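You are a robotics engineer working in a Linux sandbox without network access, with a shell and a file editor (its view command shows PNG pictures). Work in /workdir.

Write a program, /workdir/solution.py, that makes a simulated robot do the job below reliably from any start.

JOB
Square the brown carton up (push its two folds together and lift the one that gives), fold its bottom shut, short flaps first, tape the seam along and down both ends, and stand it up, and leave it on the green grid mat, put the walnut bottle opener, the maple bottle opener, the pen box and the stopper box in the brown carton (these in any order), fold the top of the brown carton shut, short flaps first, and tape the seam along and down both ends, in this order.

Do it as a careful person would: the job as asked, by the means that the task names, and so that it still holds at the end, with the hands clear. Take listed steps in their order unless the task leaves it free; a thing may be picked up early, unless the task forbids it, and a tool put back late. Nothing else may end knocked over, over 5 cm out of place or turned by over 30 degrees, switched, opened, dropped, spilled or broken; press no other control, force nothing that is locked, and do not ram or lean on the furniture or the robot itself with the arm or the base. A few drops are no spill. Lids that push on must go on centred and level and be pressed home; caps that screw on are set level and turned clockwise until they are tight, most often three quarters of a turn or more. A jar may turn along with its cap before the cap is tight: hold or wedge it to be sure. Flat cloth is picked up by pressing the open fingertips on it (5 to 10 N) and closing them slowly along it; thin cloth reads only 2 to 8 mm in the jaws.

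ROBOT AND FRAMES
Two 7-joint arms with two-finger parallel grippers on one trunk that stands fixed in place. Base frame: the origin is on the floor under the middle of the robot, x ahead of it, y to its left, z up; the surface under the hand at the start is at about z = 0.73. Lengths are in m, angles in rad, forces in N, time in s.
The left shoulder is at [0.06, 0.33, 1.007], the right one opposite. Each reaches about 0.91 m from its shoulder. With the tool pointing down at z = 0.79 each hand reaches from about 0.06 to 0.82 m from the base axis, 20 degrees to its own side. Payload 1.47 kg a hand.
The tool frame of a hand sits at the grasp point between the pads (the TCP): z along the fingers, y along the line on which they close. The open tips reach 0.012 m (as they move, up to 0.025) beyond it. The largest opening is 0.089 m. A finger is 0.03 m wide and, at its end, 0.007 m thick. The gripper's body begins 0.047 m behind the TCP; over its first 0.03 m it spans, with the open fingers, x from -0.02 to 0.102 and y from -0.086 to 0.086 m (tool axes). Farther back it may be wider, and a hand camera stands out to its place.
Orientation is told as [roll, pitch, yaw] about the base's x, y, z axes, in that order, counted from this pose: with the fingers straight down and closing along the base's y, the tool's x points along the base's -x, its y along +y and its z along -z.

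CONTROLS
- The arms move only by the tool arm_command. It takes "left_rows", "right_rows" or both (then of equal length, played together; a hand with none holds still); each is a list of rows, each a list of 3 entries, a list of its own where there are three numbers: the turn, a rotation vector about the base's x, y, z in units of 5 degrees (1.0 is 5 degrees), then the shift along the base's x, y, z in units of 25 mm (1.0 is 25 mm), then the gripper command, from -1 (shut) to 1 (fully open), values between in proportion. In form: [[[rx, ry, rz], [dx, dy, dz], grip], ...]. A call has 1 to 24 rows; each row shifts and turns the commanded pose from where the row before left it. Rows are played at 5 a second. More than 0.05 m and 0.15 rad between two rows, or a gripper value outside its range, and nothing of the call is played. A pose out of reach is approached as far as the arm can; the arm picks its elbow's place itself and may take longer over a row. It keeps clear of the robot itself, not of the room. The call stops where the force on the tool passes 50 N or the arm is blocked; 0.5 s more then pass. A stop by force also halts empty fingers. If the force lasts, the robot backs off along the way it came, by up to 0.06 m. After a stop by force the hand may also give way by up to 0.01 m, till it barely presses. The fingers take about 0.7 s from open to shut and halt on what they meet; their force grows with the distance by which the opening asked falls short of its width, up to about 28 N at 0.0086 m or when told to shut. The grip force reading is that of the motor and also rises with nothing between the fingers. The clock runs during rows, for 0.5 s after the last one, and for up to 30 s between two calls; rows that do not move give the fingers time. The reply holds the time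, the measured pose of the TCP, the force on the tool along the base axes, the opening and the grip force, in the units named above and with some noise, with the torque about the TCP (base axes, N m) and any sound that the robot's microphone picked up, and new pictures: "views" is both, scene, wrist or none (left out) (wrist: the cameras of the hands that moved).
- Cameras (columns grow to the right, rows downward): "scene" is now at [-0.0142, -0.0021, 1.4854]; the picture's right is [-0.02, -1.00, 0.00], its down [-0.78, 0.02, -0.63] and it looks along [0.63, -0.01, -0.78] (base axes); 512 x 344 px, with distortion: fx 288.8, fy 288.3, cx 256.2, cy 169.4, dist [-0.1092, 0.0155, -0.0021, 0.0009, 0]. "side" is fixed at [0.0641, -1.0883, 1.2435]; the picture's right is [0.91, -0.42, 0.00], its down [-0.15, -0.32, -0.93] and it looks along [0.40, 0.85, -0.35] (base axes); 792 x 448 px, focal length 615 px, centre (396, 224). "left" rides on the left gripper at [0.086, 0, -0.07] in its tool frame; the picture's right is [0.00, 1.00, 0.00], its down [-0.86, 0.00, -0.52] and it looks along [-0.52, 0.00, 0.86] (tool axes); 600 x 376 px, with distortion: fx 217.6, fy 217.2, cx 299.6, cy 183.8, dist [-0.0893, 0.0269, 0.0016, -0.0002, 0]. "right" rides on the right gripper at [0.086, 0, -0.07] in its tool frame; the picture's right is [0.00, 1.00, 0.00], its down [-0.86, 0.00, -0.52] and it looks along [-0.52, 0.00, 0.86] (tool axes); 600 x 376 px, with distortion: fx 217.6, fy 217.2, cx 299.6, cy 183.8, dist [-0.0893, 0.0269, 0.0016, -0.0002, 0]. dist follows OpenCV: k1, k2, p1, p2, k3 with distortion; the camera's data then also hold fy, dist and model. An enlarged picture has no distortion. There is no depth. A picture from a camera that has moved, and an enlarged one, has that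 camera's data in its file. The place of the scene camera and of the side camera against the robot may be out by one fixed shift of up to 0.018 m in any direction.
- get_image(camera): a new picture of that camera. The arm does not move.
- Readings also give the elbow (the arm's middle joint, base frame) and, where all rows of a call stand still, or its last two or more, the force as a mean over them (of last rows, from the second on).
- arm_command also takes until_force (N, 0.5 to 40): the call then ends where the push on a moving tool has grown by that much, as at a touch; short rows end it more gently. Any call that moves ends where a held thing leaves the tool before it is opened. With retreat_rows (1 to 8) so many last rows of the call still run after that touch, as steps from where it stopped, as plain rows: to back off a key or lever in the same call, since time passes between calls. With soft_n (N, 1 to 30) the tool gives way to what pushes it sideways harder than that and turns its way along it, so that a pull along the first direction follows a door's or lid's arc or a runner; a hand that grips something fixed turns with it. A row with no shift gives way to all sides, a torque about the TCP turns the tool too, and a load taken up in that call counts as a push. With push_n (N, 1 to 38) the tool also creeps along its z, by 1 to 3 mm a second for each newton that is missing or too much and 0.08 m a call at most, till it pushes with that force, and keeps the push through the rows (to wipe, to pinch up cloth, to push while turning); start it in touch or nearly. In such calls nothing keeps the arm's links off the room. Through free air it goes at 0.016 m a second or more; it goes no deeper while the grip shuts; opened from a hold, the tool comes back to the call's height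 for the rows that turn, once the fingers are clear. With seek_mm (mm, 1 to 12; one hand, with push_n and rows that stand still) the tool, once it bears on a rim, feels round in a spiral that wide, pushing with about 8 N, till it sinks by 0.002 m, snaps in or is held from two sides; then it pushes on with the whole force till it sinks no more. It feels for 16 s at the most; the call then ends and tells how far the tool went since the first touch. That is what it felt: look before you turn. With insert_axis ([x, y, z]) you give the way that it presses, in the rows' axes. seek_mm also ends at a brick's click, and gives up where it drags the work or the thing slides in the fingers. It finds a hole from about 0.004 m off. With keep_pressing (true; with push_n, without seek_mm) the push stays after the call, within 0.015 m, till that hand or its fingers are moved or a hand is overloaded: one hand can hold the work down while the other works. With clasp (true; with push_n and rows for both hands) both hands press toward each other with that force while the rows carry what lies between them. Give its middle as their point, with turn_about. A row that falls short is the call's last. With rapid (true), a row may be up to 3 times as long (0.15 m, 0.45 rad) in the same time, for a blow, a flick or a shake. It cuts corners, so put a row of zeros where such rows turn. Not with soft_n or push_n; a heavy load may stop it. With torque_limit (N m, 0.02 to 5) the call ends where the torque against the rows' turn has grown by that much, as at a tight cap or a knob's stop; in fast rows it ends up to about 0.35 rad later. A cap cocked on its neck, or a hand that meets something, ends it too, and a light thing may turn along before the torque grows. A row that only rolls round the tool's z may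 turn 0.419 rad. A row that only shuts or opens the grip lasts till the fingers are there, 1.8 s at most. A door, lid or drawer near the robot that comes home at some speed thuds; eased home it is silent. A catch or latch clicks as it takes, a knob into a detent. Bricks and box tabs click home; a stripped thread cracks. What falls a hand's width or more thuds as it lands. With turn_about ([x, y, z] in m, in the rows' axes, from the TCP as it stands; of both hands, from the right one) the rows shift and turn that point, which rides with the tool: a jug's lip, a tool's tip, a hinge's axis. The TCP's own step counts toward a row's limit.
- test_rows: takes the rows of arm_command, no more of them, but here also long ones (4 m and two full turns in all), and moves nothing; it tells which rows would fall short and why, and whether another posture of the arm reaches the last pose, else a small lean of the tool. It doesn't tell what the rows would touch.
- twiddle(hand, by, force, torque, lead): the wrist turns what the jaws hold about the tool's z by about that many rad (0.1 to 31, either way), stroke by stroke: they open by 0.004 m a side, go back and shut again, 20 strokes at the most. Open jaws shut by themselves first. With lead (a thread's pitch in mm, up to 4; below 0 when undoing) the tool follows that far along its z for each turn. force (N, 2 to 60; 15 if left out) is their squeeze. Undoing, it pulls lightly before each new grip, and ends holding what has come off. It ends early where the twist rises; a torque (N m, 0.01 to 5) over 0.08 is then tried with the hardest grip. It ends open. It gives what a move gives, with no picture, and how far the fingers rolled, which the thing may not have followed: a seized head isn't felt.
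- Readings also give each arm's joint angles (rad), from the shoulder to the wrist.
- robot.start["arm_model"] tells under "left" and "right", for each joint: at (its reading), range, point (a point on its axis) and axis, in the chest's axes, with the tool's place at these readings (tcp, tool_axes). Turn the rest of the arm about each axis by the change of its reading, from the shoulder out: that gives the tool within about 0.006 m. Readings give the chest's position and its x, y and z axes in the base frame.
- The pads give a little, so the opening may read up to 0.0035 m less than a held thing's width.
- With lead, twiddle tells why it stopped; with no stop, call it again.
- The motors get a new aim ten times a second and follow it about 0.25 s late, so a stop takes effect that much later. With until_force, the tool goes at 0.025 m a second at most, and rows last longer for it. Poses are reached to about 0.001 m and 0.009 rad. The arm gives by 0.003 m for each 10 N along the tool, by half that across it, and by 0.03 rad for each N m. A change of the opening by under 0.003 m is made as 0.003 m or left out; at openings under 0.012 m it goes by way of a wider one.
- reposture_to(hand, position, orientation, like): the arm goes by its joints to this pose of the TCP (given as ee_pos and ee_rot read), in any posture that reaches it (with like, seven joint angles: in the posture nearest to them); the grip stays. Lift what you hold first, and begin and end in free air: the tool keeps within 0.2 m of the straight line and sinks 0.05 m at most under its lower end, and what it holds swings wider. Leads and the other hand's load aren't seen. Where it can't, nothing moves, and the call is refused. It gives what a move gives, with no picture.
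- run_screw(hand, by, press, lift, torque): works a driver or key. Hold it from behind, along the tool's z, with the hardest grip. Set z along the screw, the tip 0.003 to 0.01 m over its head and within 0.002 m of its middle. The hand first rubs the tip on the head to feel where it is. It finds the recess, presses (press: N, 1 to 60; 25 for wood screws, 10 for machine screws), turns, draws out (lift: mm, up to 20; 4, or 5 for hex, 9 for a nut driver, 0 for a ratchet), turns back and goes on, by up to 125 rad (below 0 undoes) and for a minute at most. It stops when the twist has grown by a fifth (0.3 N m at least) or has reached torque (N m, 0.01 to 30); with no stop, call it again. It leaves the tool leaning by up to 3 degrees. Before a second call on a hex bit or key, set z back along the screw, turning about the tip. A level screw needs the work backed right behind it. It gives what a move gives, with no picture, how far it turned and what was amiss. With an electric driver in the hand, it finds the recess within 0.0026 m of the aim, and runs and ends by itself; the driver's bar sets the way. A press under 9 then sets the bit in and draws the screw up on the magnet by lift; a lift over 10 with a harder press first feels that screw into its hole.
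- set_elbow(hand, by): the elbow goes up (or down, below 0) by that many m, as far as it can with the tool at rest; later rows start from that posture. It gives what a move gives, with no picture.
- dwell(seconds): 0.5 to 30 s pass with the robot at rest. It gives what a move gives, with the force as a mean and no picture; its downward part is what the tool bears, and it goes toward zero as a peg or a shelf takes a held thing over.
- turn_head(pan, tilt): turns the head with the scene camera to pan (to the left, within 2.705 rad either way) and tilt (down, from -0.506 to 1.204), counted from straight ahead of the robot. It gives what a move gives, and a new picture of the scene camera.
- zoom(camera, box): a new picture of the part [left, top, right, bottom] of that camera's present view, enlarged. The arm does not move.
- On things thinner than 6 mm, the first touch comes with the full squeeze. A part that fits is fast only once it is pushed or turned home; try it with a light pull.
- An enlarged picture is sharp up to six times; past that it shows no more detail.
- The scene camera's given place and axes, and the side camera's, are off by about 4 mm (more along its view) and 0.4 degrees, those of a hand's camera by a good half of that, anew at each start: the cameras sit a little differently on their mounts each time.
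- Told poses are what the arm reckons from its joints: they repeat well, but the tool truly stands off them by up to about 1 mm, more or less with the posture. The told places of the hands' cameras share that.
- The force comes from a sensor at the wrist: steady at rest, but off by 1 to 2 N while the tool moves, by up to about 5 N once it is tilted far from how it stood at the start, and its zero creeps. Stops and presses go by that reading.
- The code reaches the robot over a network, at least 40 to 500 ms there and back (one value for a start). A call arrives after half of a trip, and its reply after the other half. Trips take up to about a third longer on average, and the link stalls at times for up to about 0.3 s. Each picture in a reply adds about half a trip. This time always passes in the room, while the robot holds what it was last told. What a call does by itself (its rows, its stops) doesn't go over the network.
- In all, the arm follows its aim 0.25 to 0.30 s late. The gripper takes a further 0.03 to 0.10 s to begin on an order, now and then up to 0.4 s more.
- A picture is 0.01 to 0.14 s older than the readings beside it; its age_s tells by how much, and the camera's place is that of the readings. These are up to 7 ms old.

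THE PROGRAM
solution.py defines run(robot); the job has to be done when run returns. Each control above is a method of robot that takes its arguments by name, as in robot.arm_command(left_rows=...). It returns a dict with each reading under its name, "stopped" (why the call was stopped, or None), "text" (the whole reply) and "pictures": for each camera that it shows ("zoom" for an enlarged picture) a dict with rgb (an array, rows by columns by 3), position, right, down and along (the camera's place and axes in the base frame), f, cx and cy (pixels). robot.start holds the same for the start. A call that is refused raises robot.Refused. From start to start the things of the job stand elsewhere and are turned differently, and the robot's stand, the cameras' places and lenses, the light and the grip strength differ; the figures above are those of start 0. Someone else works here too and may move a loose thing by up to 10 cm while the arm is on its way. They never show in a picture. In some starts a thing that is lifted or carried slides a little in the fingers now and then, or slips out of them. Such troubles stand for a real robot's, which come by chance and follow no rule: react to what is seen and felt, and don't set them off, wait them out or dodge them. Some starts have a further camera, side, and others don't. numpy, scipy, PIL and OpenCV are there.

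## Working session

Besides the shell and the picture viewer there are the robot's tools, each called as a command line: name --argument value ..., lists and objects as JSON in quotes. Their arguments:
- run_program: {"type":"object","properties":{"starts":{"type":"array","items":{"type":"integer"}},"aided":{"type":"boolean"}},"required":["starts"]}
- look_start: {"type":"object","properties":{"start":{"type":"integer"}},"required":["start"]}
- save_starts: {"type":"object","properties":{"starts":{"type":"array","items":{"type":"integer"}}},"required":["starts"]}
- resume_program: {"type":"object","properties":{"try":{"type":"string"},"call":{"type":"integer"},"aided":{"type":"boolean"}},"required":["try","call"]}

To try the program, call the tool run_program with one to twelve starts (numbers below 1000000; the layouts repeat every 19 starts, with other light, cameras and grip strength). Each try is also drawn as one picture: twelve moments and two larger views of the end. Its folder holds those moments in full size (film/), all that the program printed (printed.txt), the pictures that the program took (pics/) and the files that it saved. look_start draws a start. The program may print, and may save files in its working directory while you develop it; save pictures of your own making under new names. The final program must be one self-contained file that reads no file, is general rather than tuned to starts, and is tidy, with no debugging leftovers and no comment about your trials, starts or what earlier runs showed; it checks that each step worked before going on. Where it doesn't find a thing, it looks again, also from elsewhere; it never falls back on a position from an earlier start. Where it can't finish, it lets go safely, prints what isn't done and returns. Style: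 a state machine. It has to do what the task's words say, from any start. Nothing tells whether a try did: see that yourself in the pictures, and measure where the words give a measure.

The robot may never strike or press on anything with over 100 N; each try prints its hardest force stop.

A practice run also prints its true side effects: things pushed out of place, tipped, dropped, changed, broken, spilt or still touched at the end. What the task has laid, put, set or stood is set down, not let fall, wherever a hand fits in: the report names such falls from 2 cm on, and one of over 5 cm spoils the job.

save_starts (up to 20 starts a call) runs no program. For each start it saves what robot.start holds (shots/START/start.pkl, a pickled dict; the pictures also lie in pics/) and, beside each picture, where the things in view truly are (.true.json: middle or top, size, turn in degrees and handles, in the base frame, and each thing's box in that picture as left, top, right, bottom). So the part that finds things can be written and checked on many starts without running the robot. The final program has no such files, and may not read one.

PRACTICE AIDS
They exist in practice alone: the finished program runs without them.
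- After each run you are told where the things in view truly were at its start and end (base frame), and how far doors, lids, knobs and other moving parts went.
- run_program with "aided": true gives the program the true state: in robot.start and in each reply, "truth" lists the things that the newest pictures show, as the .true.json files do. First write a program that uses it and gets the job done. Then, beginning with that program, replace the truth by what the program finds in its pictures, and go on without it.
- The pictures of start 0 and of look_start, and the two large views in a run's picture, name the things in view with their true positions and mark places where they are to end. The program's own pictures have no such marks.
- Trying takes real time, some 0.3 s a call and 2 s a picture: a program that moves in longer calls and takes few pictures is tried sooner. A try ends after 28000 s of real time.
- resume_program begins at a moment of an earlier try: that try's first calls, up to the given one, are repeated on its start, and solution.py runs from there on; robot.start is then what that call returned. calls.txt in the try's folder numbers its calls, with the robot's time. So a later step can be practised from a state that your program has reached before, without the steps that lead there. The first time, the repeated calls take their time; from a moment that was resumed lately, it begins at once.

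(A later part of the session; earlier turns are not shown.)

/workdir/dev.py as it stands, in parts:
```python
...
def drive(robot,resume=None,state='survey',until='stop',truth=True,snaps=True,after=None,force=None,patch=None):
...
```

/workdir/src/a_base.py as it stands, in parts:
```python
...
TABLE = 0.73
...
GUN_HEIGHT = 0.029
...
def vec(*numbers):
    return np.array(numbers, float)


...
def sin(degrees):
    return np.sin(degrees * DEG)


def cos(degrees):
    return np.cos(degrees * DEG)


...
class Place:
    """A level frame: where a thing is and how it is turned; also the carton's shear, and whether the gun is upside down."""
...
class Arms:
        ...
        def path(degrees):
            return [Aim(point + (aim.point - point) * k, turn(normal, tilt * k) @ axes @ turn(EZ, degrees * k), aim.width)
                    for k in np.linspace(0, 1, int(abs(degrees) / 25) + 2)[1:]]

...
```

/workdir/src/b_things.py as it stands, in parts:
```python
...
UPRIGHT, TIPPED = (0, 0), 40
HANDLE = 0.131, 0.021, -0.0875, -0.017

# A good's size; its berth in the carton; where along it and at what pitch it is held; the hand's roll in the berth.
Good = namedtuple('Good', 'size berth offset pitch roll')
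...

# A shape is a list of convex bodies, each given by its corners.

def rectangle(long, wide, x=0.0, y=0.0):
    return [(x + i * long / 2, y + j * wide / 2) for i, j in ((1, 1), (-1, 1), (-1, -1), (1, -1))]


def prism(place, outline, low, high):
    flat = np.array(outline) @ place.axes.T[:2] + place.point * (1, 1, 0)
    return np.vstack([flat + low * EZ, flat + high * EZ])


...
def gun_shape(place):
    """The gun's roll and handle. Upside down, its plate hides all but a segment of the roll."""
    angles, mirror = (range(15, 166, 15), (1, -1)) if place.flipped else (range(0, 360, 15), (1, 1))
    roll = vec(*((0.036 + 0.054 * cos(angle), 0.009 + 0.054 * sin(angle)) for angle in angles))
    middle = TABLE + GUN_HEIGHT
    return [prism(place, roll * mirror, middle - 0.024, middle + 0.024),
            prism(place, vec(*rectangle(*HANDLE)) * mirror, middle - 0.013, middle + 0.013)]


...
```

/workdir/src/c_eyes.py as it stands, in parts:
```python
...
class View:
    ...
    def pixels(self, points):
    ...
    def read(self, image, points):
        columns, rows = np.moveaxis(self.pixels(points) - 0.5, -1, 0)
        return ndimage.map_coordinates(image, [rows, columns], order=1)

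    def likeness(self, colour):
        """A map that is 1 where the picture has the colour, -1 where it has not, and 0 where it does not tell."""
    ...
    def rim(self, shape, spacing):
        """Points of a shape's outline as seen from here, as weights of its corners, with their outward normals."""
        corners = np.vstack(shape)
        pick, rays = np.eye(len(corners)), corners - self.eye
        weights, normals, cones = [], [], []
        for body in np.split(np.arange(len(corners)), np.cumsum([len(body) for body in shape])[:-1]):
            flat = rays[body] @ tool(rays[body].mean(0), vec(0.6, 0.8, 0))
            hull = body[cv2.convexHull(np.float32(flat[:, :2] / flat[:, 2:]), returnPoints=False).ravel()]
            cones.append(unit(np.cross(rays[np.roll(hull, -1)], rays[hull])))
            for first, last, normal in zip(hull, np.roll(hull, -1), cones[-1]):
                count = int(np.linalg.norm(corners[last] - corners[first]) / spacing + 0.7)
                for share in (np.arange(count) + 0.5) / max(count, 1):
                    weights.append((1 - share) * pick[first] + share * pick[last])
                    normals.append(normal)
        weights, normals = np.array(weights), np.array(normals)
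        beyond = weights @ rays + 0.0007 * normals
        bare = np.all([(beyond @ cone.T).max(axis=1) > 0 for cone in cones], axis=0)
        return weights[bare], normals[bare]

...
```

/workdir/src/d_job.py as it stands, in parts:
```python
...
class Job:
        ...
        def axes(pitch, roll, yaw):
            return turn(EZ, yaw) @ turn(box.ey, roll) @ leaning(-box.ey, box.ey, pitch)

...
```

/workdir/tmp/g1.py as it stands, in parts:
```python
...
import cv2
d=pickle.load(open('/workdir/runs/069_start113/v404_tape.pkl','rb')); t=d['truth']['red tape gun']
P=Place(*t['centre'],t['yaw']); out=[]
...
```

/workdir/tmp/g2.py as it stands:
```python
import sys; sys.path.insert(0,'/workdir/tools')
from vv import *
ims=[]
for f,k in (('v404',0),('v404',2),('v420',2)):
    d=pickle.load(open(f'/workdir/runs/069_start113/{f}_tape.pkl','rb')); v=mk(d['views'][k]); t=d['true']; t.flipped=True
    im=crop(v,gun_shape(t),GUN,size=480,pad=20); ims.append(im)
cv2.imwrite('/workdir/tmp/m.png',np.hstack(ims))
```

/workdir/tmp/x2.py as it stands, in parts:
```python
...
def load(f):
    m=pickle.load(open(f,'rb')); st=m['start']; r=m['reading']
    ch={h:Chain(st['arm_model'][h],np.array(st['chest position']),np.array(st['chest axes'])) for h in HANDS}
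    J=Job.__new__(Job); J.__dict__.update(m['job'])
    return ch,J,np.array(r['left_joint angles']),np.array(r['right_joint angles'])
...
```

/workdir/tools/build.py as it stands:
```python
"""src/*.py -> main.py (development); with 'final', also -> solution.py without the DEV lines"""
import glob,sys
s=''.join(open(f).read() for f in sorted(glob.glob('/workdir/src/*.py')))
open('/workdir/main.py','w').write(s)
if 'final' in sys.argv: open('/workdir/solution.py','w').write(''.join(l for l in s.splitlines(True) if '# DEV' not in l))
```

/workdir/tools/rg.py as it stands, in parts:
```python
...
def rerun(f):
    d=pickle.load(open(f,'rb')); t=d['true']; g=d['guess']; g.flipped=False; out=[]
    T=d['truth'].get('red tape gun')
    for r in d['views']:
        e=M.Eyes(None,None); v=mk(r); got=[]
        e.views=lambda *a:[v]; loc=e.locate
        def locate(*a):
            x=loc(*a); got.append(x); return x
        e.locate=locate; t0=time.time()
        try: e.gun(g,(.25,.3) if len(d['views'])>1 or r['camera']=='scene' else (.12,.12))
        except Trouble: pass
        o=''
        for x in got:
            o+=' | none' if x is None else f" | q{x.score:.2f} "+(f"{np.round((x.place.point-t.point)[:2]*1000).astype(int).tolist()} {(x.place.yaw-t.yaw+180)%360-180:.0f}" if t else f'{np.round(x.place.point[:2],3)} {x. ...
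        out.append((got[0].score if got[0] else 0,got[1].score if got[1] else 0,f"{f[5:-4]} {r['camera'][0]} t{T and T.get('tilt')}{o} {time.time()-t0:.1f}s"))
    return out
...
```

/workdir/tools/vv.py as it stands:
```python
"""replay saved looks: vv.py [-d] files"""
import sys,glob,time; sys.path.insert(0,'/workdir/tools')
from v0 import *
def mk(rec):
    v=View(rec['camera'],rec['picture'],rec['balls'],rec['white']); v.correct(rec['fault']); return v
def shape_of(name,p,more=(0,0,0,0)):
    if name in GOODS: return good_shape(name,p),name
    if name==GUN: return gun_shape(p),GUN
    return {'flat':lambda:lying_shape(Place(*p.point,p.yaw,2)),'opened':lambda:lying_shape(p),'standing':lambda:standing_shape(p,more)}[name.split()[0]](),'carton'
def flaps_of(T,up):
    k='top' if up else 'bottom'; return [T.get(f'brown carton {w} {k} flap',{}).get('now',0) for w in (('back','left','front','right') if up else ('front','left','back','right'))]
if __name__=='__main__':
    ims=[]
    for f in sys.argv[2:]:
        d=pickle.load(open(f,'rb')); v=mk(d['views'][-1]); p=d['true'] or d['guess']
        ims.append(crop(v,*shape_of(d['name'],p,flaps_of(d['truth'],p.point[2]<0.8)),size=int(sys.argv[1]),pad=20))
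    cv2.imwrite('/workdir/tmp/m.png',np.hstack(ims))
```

View /workdir/tmp/m.png

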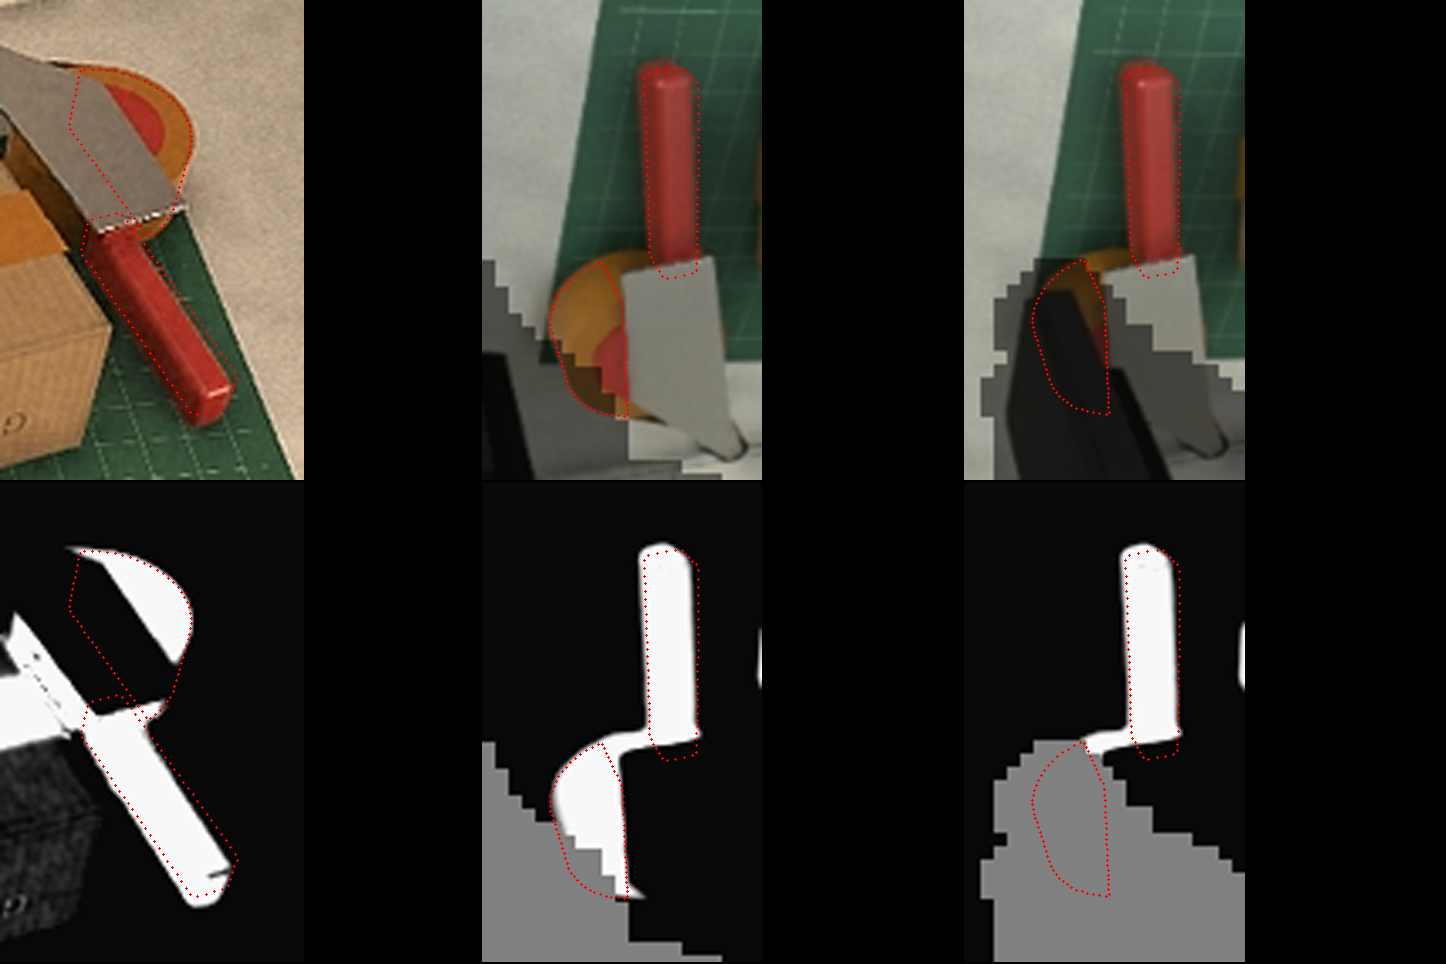

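```bash
cd /workdir && cat > tools/ed.py <<'E'
A,B,C,D=('/workdir/src/'+n for n in('a_base.py','b_things.py','c_eyes.py','d_job.py'))
def sub(f,a,b,n=1):
    s=open(f).read(); assert s.count(a)==n,(f,a,s.count(a)); open(f,'w').write(s.replace(a,b))
E
tools/py - <<'E'
import sys,pickle; sys.path.insert(0,'/workdir/tools')
from ed import *
import main
print(pickle.load(open('/workdir/runs/069_start113/v404_tape.pkl','rb'))['truth']['red tape gun'])
sub(B,'''    """The gun's roll and handle. Upside down, its plate hides all but a segment of the roll."""
    angles, mirror = (range(15, 166, 15), (1, -1)) if place.flipped else (range(0, 360, 15), (1, 1))
    roll = vec(*((0.036 + 0.054 * cos(angle), 0.009 + 0.054 * sin(angle)) for angle in angles))
    middle = TABLE + GUN_HEIGHT
    return [prism(place, roll * mirror, middle - 0.024, middle + 0.024),
            prism(place, vec(*rectangle(*HANDLE)) * mirror, middle - 0.013, middle + 0.013)]
''','''    """The gun's roll and handle; upside down, it lies on the roll and its plate is on top."""
    mirror, middle = ((1, -1), TABLE + 0.024) if place.flipped else ((1, 1), TABLE + GUN_HEIGHT)
    roll = [(0.036 + 0.054 * cos(angle), 0.009 + 0.054 * sin(angle)) for angle in range(0, 360, 15)]
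    plate = [prism(place, rectangle(0.19, 0.06, 0.055, 0.006), middle + 0.028, 0)[:4]] if place.flipped else []
    return [prism(place, vec(*roll) * mirror, middle - 0.024, middle + 0.024),
            prism(place, vec(*rectangle(*HANDLE)) * mirror, middle - 0.013, middle + 0.013), *plate]
''')
sub(B,'''# A shape is a list of convex bodies, each given by its corners.''','''# A shape is a list of convex bodies, each given by its corners. One with only four is a cover that hides the others.''')
sub(C,'''                count = int(np.linalg.norm(corners[last] - corners[first]) / spacing + 0.7)
''','''                count = int(np.linalg.norm(corners[last] - corners[first]) / spacing + 0.7) * (len(body) > 4)
''')
E
python3 tools/build.py; tools/py tools/rg.py runs/069_start113/v*_tape.pkl runs/069_start10[347]/v*_tape.pkl; tools/py tmp/g2.py
```

```text
{'name': 'red tape gun', 'centre': [0.695, -0.33, 0.757], 'size': [0.307, 0.125, 0.058], 'yaw': 13.0, 'tilt': 176, 'foot_top_z': [0.717, 0.798], 'handles': [[0.6, -0.334, 0.751]]}
62 margin min/5%/median [-0.67 -0.53  0.28]
069_start113/v018_tape s t0 | q0.81 [2, -2] 0 | q0.56 [74, -17] 163 7.3s
069_start113/v288_tape r t0 | q0.68 [1, 1] 1 | q0.45 [72, -9] 163 3.6s
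069_start113/v315_tape s t0 | q0.75 [1, -1] -0 | q0.51 [72, -19] 163 5.4s
069_start113/v332_tape r t0 | q0.67 [1, 0] 1 | q0.43 [73, -9] 163 2.8s
069_start113/v404_tape s t176 | q0.33 [20, 28] -84 | q0.60 [7, -3] -3 5.0s
069_start113/v404_tape s t176 | q0.25 [20, 29] -86 | q0.52 [8, -3] -3 5.2s
069_start113/v404_tape r t176 | q0.16 [-84, 16] 124 | q0.70 [0, 1] 1 8.5s
069_start113/v412_tape s t176 | q0.35 [19, 28] -84 | q0.63 [6, -3] -3 5.3s
069_start113/v412_tape s t176 | q0.24 [21, 30] -87 | q0.51 [7, -3] -3 5.1s
069_start113/v412_tape r t176 | q0.17 [-19, -44] -93 | q0.79 [0, 1] 1 7.3s
069_start113/v420_tape s t176 | q0.33 [20, 28] -84 | q0.63 [7, -3] -3 5.0s
069_start113/v420_tape s t176 | q0.25 [20, 29] -86 | q0.52 [8, -3] -3 5.0s
069_start113/v420_tape r t176 | q0.12 [-83, 17] 125 | q0.79 [0, 1] 1 6.9s
069_start113/v428_tape s t176 | q0.35 [20, 28] -84 | q0.63 [7, -3] -3 4.7s
069_start113/v428_tape s t176 | q0.22 [21, 29] -86 | q0.51 [8, -3] -3 4.3s
069_start113/v428_tape r t176 | q0.25 [-2, -8] -15 | q0.79 [1, 1] 1 6.3s
069_start113/v436_tape s t176 | q0.35 [20, 29] -84 | q0.63 [7, -3] -3 4.8s
069_start113/v436_tape s t176 | q0.24 [21, 29] -86 | q0.52 [8, -3] -3 4.3s
069_start113/v436_tape r t176 | q0.32 [-2, -9] -16 | q0.74 [1, 1] 1 3.3s
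069_start107/v097_tape s t66 | q0.70 [99, 167] 25 | q0.47 [98, 162] 42 3.4s
```

View /workdir/tmp/m.png

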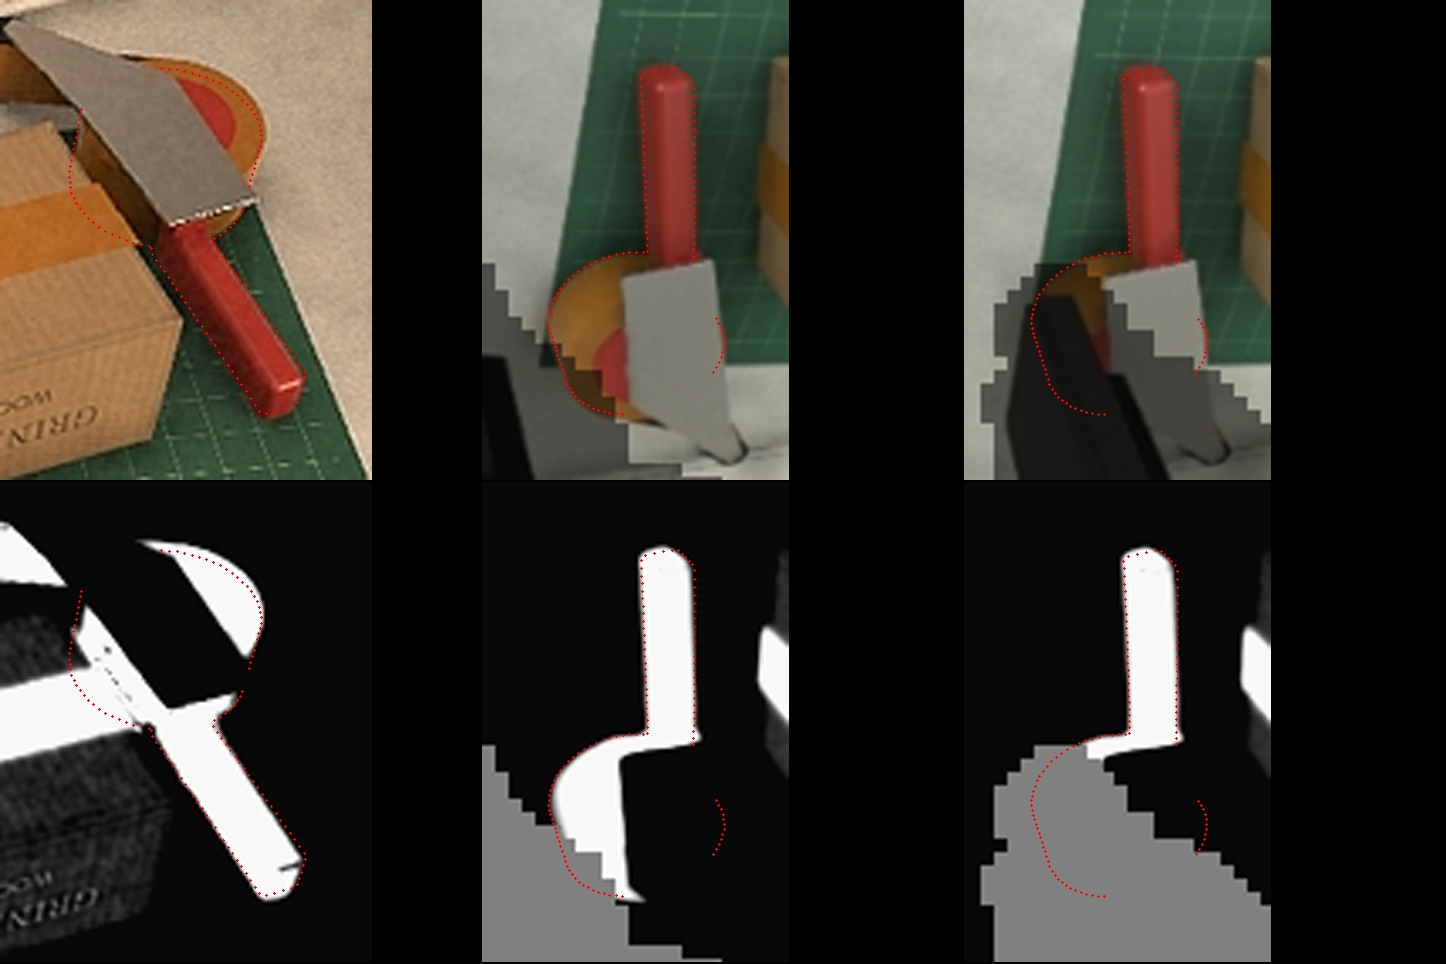

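```bash
cd /workdir && cat > tmp/g3.py <<'E'
import sys; sys.path.insert(0,'/workdir/tools')
from vv import *
ims=[]
for f,k in (('v404',0),('v404',2)):
    d=pickle.load(open(f'/workdir/runs/069_start113/{f}_tape.pkl','rb')); v=mk(d['views'][k]); t=d['true']
    X,Y=np.meshgrid(np.arange(-0.08,0.18,0.0004),np.arange(0.08,-0.08,-0.0004))
    P=t.point*(1,1,0)+X[...,None]*t.ex+Y[...,None]*t.ey+(TABLE+0.055)*EZ
    im=np.dstack([v.read(np.float32(v.picture['rgb'][...,c]),P) for c in (2,1,0)]).astype(np.uint8).copy()
    for x in np.arange(-0.06,0.18,0.02):
        for y in np.arange(-0.06,0.07,0.02): cv2.circle(im,(int((x+0.08)/0.0004),int((0.08-y)/0.0004)),3 if abs(x)+abs(y)<1e-6 else 1,(255,0,0),-1)
    ims.append(im)
cv2.imwrite('/workdir/tmp/m.png',np.hstack(ims))
E
tools/py tmp/g3.py
```

```text
(no output)
```

View /workdir/tmp/m.png

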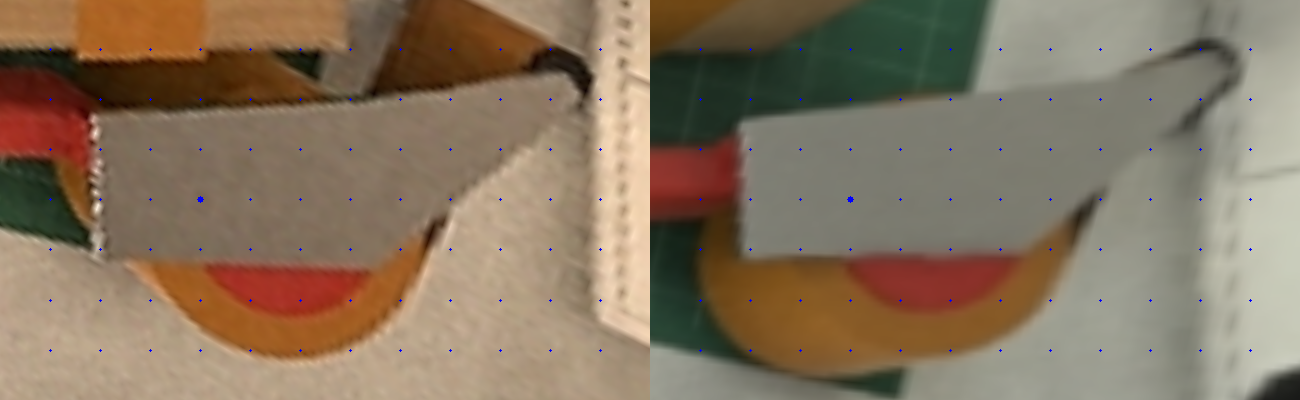

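```bash
cd /workdir && tools/py - <<'E'
import sys,pickle; sys.path.insert(0,'/workdir/tools')
from ed import *
sub(B,'''    plate = [prism(place, rectangle(0.19, 0.06, 0.055, 0.006), middle + 0.028, 0)[:4]] if place.flipped else []
''','''    plate = [prism(place, PLATE, TABLE, middle + 0.03)[4:]] if place.flipped else []
''')
sub(B,'''HANDLE = 0.131, 0.021, -0.0875, -0.017
''','''HANDLE = 0.131, 0.021, -0.0875, -0.017
PLATE = [(-0.042, 0.035), (-0.042, -0.024), (0.07, -0.024), (0.15, 0.057)]
''')
E
python3 tools/build.py; tools/py tools/rg.py runs/069_start113/v4[01]*_tape.pkl; ls runs/069_start113/m39* runs/069_start113/m07* runs/069_start113/m08*; sed -n 385,400p runs/069_start113/calls.txt | cut -c1-150
cat > solution.py <<'E'
import sys; sys.path.insert(0,'/workdir')
from dev import *
M.Place.flipped=False
def run(robot): drive(robot,resume='/workdir/runs/069_start113/m396_review_gun.pkl',until='check_tape',snaps=True)
E
```

```text
6 margin min/5%/median [-0.61 -0.54 -0.28]
069_start113/v404_tape s t176 | q0.33 [20, 28] -84 | q0.64 [8, -3] -3 1.4s
069_start113/v404_tape s t176 | q0.25 [20, 29] -86 | q0.53 [8, -3] -3 1.3s
069_start113/v404_tape r t176 | q0.16 [-84, 16] 124 | q0.77 [0, 1] 1 2.4s
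069_start113/v412_tape s t176 | q0.35 [19, 28] -84 | q0.63 [7, -3] -3 1.4s
069_start113/v412_tape s t176 | q0.24 [21, 30] -87 | q0.52 [8, -3] -3 1.4s
069_start113/v412_tape r t176 | q0.17 [-19, -44] -93 | q0.12 [35, -55] -27 2.5s
runs/069_start113/m074_shut.pkl
runs/069_start113/m079_take_gun.pkl
runs/069_start113/m087_lift_gun.pkl
runs/069_start113/m395_leave_seam.pkl
runs/069_start113/m396_review_gun.pkl
385 908.0 s arm_command
386 909.4 s arm_command
387 911.8 s arm_command
388 914.2 s arm_command
389 916.0 s arm_command
390 918.7 s arm_command
391 920.0 s arm_command
392 924.2 s arm_command
393 929.9 s arm_command
394 932.3 s arm_command
395 932.5 s zoom
396 936.5 s arm_command
397 938.3 s arm_command
398 940.3 s arm_command
399 943.7 s reposture_to
400 943.9 s zoom
```

resume_program --try "069_start113" --call 396 --aided true

```text
start 113: the program ran to its end; ended at 1072 s after 57 calls; force stops 0; side effects: none; picture: runs/070_start113/film.png
truly, at the start (base frame, m): brown carton middle [0.569, -0.18, 0.732], turned -88.0 degrees; green grid mat top [0.638, -0.16, 0.73], turned -90.0 degrees; walnut bottle opener middle [0.507, 0.111, 0.741], turned -171.0 degrees; brown carton inside top [0.527, -0.182, 0.808], turned -88.0 degrees; maple bottle opener middle [0.622, 0.179, 0.741], turned 17.0 degrees; pen box middle [0.778, 0.112, 0.743], turned 176.0 degrees; stopper box middle [0.52, 0.267, 0.749], turned -86.0 degrees; brown carton back wall middle [0.576, -0.33, 0.741], turned to 178.0 degrees (shut 90.0, open 0.0); brown carton back bottom flap middle [0.49, -0.334, 0.741], turned to 0.0 degrees (shut 90.0, open 0.0); brown carton right bottom flap middle [0.495, -0.369, 0.734], turned to -0.0 degrees (shut 90.0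, open 0.0); brown carton back top flap middle [0.662, -0.326, 0.741], turned to 0.0 degrees (shut 90.0, open 0.0); brown carton front bottom flap middle [0.483, -0.184, 0.732], turned to 0.0 degrees (shut 90.0, open 0.0); brown carton left wall middle [0.568, -0.145, 0.738], turned to 2.0 degrees (shut 90.0, open 0.0); brown carton left bottom flap middle [0.486, -0.149, 0.738], turned to 0.0 degrees (shut 90.0, open 0.0); brown carton front top flap middle [0.656, -0.177, 0.732], turned to 0.0 degrees (shut 90.0, open 0.0); brown carton left top flap middle [0.65, -0.142, 0.738], turned to 0.0 degrees (shut 90.0, open 0.0)
truly, at the end (base frame, m): brown carton middle [0.666, -0.131, 0.78], turned -79.0 degrees; green grid mat top [0.638, -0.16, 0.73], turned -90.0 degrees; walnut bottle opener middle [0.588, -0.188, 0.77], turned -160.0 degrees; brown carton inside top [0.591, -0.145, 0.738], turned -79.0 degrees; maple bottle opener middle [0.589, -0.193, 0.748], turned 22.0 degrees; pen box middle [0.582, -0.173, 0.794], turned -162.0 degrees; stopper box middle [0.614, -0.09, 0.756], turned -72.0 degrees; red tape gun middle [0.54, -0.492, 0.759], turned 0.0 degrees
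truly, parts that move: brown carton back wall turns from 90 (shut) to 0 (open) degrees: 178 at the start, 45 to 178 on the way, 90.4 at the end; brown carton back bottom flap turns from 90 (shut) to 0 (open) degrees: 0 at the start, -14.5 to 90.3 on the way, 90 at the end; brown carton right bottom flap turns from 90 (shut) to 0 (open) degrees: -0 at the start, -0.6 to 90.8 on the way, 89.7 at the end; brown carton back top flap turns from 90 (shut) to 0 (open) degrees: 0 at the start, -2.2 to 90.3 on the way, 90.1 at the end; brown carton front bottom flap turns from 90 (shut) to 0 (open) degrees: 0 at the start, 0 to 90.3 on the way, 90 at the end; brown carton left wall turns from 90 (shut) to 0 (open) degrees: 2 at the start, 2 to 135 on the way, 89.6 at the end; brown carton left bottom flap turns from 90 (shut) to 0 (open) degrees: 0 at the start, -0.4 to 90.8 on the way, 89.7 at the end; brown carton front top flap turns from 90 (shut) to 0 (open) degrees: 0 at the start, -1.5 to 90.3 on the way, 90.1 at the end
396:review_gun 401:take_gun !! take_gun: a hand met something on its way
408:review_gun 413:take_gun !! take_gun: a hand met something on its way
420:review_gun 425:take_gun 433:flip_gun 443:review_gun 448:take_gun 449:give_up !! Not done: fold and tape its top; leave the tape gun in its place
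real 110
```

```bash
cd /workdir && W=250 tools/lg; ls runs/070_start113/*.png runs/070_start113/film | head -40
```

```text
== review_gun
397 back_off:894 t938 R[0.624 -0.61 0.954] F[0.5 -0.9 0.7] w20 bb90? bt90? fb90? ft90? lb89? lt89? lw89? rb89 rt89? c[0.666, -0.134, 0.78] y-78.0 t90
398 back_off:898 t940 R[0.592 -0.592 1.04] F[0.7 -0.8 0.7] w20 
399 back_off:899 t944 R[0.36 -0.56 1.121] F[0.6 -0.9 0.6] w20 q[0.0 -0.4 -0.5 1.9 -0.2 1.6 -0.5] e[-0.01 -0.36 1.3] 
   see tape gun scene 1 q0.65 [1] err [ 7.9 -2.8] -2.7 sh90
== take_gun
402 take_gun:1312 t948 R[0.521 -0.429 1.049] F[0.1 -1.0 0.6] w20 
403 take_gun:1313 t952 R[0.57 -0.34 0.922] F[0.1 -0.7 0.8] w20 !J7=2.93 q[0.1 0.2 -0.1 2.0 0.0 1.0 2.9] e[0.16 -0.33 1.29] 
404 find_gun_below:1305 t954 R[0.609 -0.332 0.909] F[0.2 -0.7 0.6] w89 !J7=2.92 
   see tape gun right 1 q0.65 [1] err [0.9 0.2] -0.7 sh90
406 take_gun:1319 t958 R[0.564 -0.341 0.823] F[0.4 -1.1 0.5] w50 !J7=2.86 
407 take_gun:1320 t961 R[0.565 -0.342 0.778] F[0.2 -1.8 1.0] w50 !J7=2.84  stopped in row 11 (right hand): the force on the tool changed by as much as was asked; the
!! take_gun: a hand met something on its way
== review_gun
409 back_off:894 t963 R[0.564 -0.341 0.779] F[-0.6 -2.6 1.5] w70 !J7=2.85 bb90 bt90 fb90 ft90 lb89? lt89? lw89? rb89 rt89 c[0.666, -0.132, 0.78] y-78.0 t90
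410 back_off:898 t967 R[0.564 -0.341 1.041] F[0.2 -0.6 0.6] w70 !J7=2.89 
411 back_off:899 t972 R[0.36 -0.56 1.12] F[0.6 -0.7 0.6] w70 q[0.1 -0.4 -0.5 1.9 -0.2 1.6 -0.5] e[-0.01 -0.36 1.3] 
   see tape gun scene 1 q0.66 [1] err [ 7.8 -2.7] -2.7 sh90
== take_gun
414 take_gun:1312 t977 R[0.519 -0.43 1.05] F[0.4 -0.6 0.4] w70 
415 take_gun:1313 t982 R[0.57 -0.339 0.922] F[0.8 -0.7 0.6] w70 !J7=2.92 q[0.1 0.2 -0.1 2.0 0.0 1.0 2.9] e[0.16 -0.33 1.29] 
416 find_gun_below:1305 t983 R[0.609 -0.332 0.909] F[0.5 -0.4 0.6] w89 !J7=2.93 
   see tape gun right 1 q0.64 [1] err [1.3 0. ] -0.7 sh90
418 take_gun:1319 t986 R[0.563 -0.342 0.822] F[0.6 -1.0 0.6] w50 !J7=2.88 
419 take_gun:1320 t990 R[0.564 -0.343 0.775] F[0.5 -1.3 1.8] w50 !J7=2.85  stopped in row 12 (right hand): the force on the tool changed by as much as was asked; the
!! take_gun: a hand met something on its way
== review_gun
421 back_off:894 t992 R[0.563 -0.342 0.775] F[0.4 -1.3 0.5] w70 !J7=2.86 bb90 bt90 fb90 ft90 lb89? lt89? lw89? rb89 rt89 c[0.666, -0.131, 0.78] y-79.0 t90
422 back_off:898 t996 R[0.562 -0.342 1.04] F[0.7 -1.0 0.3] w70 !J7=2.90 
423 back_off:899 t1000 R[0.36 -0.56 1.12] F[0.5 -0.8 0.7] w70 q[0.1 -0.4 -0.5 1.9 -0.2 1.6 -0.5] e[-0.01 -0.36 1.29] 
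   see tape gun scene 1 q0.66 [1] err [ 7.4 -2.9] -2.7 sh90
== take_gun
426 take_gun:1312 t1005 R[0.519 -0.431 1.05] F[0.5 -0.9 0.3] w70 
427 take_gun:1313 t1010 R[0.569 -0.34 0.922] F[0.8 -1.0 0.6] w70 !J7=2.92 q[0.1 0.2 -0.1 2.0 0.0 1.0 2.9] e[0.16 -0.33 1.29] 
428 find_gun_below:1305 t1012 R[0.61 -0.332 0.909] F[0.7 -0.9 0.9] w89 !J7=2.93 
   see tape gun right 1 q0.63 [1] err [ 1.3 -0.1] -0.7 sh90
430 take_gun:1319 t1015 R[0.563 -0.342 0.822] F[0.8 -1.0 1.1] w50 !J7=2.87 
431 take_gun:1320 t1018 R[0.564 -0.342 0.762] F[0.7 -1.0 0.8] w50 !J7=2.84 
432 take_gun:1322 t1020 R[0.564 -0.342 0.762] F[0.7 -0.5 0.7] w22 !J7=2.84 
== flip_gun
434 flip_gun:1342 t1027 R[0.656 -0.322 1.033] F[0.7 -1.2 -3.5] w22 !J7=2.92  [tape in [-100, -17, 108]]
435 flip_gun:1342 t1030 R[0.564 -0.342 1.091] F[0.6 -1.0 -3.9] w22 !J7=2.89 
436 flip_gun:1343 t1035 R[0.46 -0.505 1.092] F[0.4 -1.0 -3.5] w22 q[-0.1 -0.1 -0.3 1.8 -0.0 1.4 -0.4] e[0.07 -0.35 1.3]  [tape in [-85, -16, 123]]
437 flip_gun:1344 t1040 R[0.46 -0.505 1.093] F[0.9 -0.9 -4.2] w22  [tape in [13, -16, 152]]
438 flip_gun:1344 t1043 R[0.46 -0.506 1.092] F[0.1 -1.0 -3.6] w22 
439 flip_gun:1345 t1049 R[0.437 -0.507 0.905] F[1.2 -1.2 1.0] w22  [tape in [64, -16, 137]]
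440 flip_gun:1345 t1052 R[0.401 -0.508 0.782] F[-1.0 -1.3 8.9] w22  [tape in [109, -17, 96]]
441 flip_gun:1346 t1054 R[0.398 -0.507 0.772] F[-0.1 -0.5 1.6] w22  [tape in [117, -17, 82]] stopped in row 5 (right hand): the force on the tool changed by as much as was asked; the 
442 flip_gun:1347 t1056 R[0.398 -0.507 0.773] F[0.7 -1.2 0.5] w50  [tape at [540, -492, 759] y0 t0]
== review_gun
444 back_off:894 t1058 R[0.398 -0.507 0.773] F[0.5 -1.1 0.7] w70 
445 back_off:898 t1062 R[0.379 -0.507 1.04] F[0.8 -1.1 0.7] w70 
446 back_off:899 t1064 R[0.36 -0.56 1.12] F[0.4 -1.0 0.0] w70 q[0.0 -0.4 -0.5 1.9 -0.2 1.6 -0.5] e[-0.01 -0.36 1.29] 
   see tape gun scene 1 q0.69 [0] err [ 1.  -0.9] 0.1 sh90
== take_gun
== give_up
450 back_off:894 t1069 L[0.55 0.33 1.201] F[0.7 -0.4 -0.4] w64 R[0.36 -0.559 1.12] F[0.6 -1.1 0.3] w89 
451 back_off:899 t1070 L[0.36 0.52 1.12] F[0.5 -0.4 0.2] w64 q[-0.4 -0.4 -0.1 2.0 -0.0 1.5 -0.5] e[-0.01 0.31 1.3] 
452 back_off:899 t1071 R[0.36 -0.56 1.12] F[0.3 -1.2 0.4] w89 q[0.0 -0.4 -0.5 1.9 -0.2 1.6 -0.5] e[-0.01 -0.36 1.3] 
!! Not done: fold and tape its top; leave the tape gun in its place
runs/070_start113/film.png
runs/070_start113/s400_review_gun.png
runs/070_start113/s407_take_gun.png
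runs/070_start113/s412_review_gun.png
runs/070_start113/s419_take_gun.png
runs/070_start113/s424_review_gun.png
runs/070_start113/s432_take_gun.png
runs/070_start113/s442_flip_gun.png
runs/070_start113/s447_review_gun.png
runs/070_start113/s448_take_gun.png
runs/070_start113/s452_give_up.png

runs/070_start113/film:
00_0s.png
01_36s.png
02_74s.png
03_123s.png
04_183s.png
05_261s.png
06_327s.png
07_454s.png
08_635s.png
09_793s.png
10_930s.png
11_1072s.png
```

```bash
cd /workdir; ls runs/069*/p*_inside.pkl | wc -l; ls runs/069_start109/p*_inside.pkl; cat > tmp/i1.py <<'E'
import sys; sys.path.insert(0,'/workdir/tools')
from vv import *
rows=[]
for f in sys.argv[1:]:
    d=pickle.load(open(f,'rb')); v=mk(d['views'][0]); b=d['box']
    U=v.pixels(np.array([b.at(x,y,z) for x in(-.08,.08) for y in(-.115,.115) for z in(-.048,.048)])); lo=np.clip(U.min(0),0,None).astype(int); hi=np.minimum(U.max(0),(600,376)).astype(int)
    cr=lambda im:cv2.resize(im[lo[1]:hi[1],lo[0]:hi[0]],(260,300),interpolation=cv2.INTER_CUBIC)
    rows.append(np.hstack([cr(v.picture['rgb'][...,::-1].copy())]+[cr(np.uint8(np.dstack([v.likeness(n)*120+128]*3))) for n in GOODS]))
cv2.imwrite('/workdir/tmp/m.png',np.vstack(rows))
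E
tools/py tmp/i1.py $(ls runs/069_start109/p*_inside.pkl | tail -1) $(ls runs/069_start101/p*_inside.pkl | sed -n 2p) $(ls runs/069_start111/p*_inside.pkl | sed -n 3p)
```

```text
47
runs/069_start109/p213_inside.pkl
runs/069_start109/p232_inside.pkl
runs/069_start109/p278_inside.pkl
```

View /workdir/tmp/m.png

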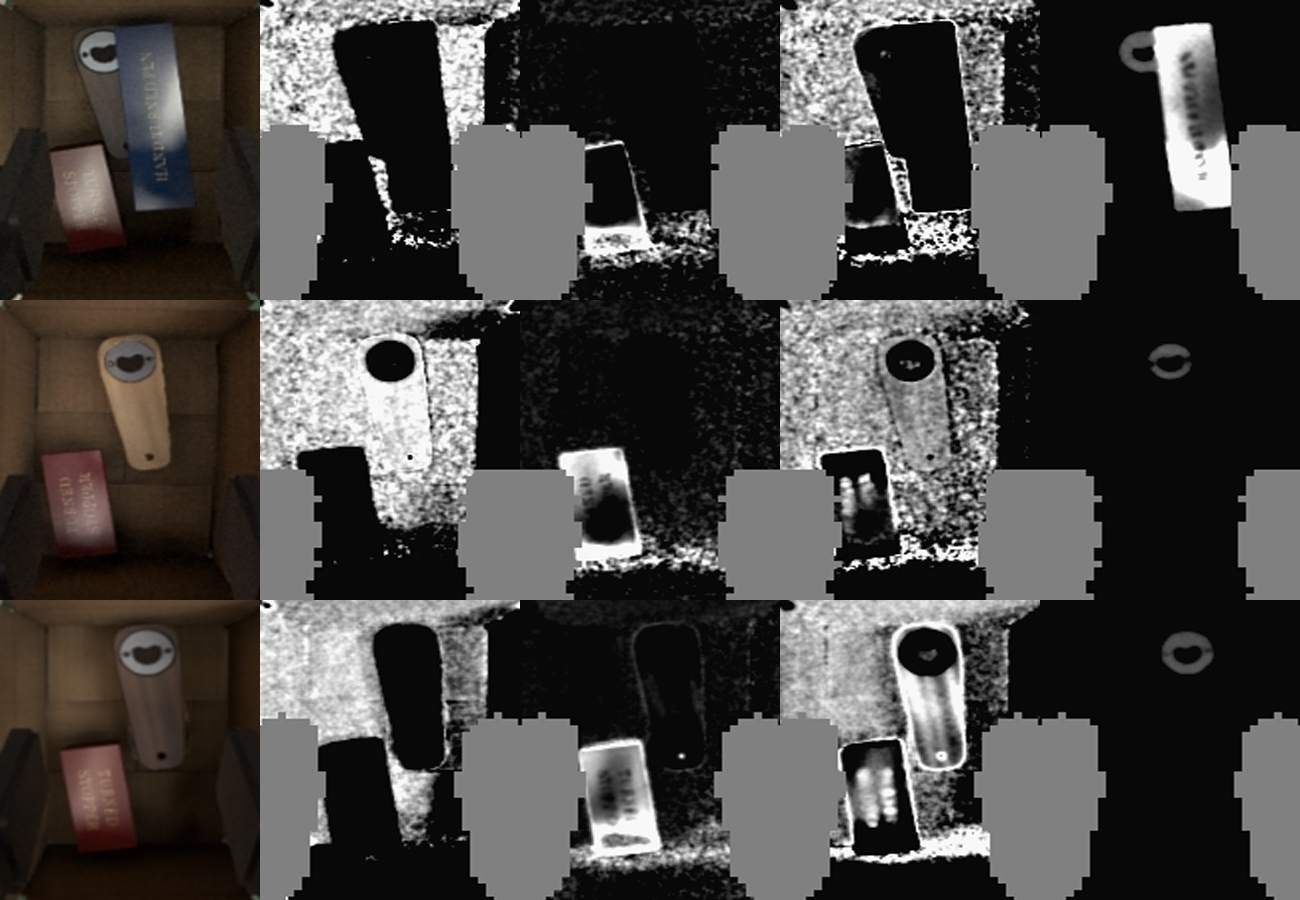

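```bash
cd /workdir && cat > tmp/i2.py <<'E'
import sys,glob; sys.path.insert(0,'/workdir/tools')
from vv import *
CELL=0.002
def floor(v,b):
    x,y=np.meshgrid(np.arange(-0.07,0.0701,CELL),np.arange(-0.104,0.1041,CELL),indexing='ij')
    P=b.point+np.dstack([x,y,0*x-0.01])@b.axes.T
    light=np.log(cv2.GaussianBlur(v.picture['rgb'].astype(np.float32),(0,0),1.2)+6)
    return np.dstack([v.read(p,P) for p in cv2.split(light)]),P,v.read(v.free,P)
rows=[]
for run in sys.argv[1:]:
    fs=sorted(glob.glob(f'/workdir/runs/{run}/p*_inside.pkl')); D=[pickle.load(open(f,'rb')) for f in fs]
    F=[floor(mk(d['views'][0]),d['box']) for d in D]; ims=[]
    for k in range(1,4):
        k=min(k,len(F)-1)
        ch=F[k][0]-F[k-1][0]; ch-=np.median(ch,axis=(0,1)); t=ch[...,:2]-ch[...,1:]
        m=np.sqrt((ch.mean(2)/0.35)**2+(t**2).sum(2)/0.15**2)*(F[k][2]>.5)*(F[k-1][2]>.5)
        ims+=[np.uint8(np.clip(np.exp(F[k][0])[...,::-1]*1.6,0,255)),np.uint8(np.dstack([np.clip(m*100,0,255)]*2+[ndimage.binary_opening(m>1,iterations=4)*255]))]
    rows.append(np.hstack(ims))
cv2.imwrite('/workdir/tmp/m.png',cv2.resize(np.vstack(rows),None,fx=2,fy=2))
E
tools/py tmp/i2.py 069_start100 069_start101 069_start106 069_start109 069_start111 069_start115
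```

```text
(no output)
```

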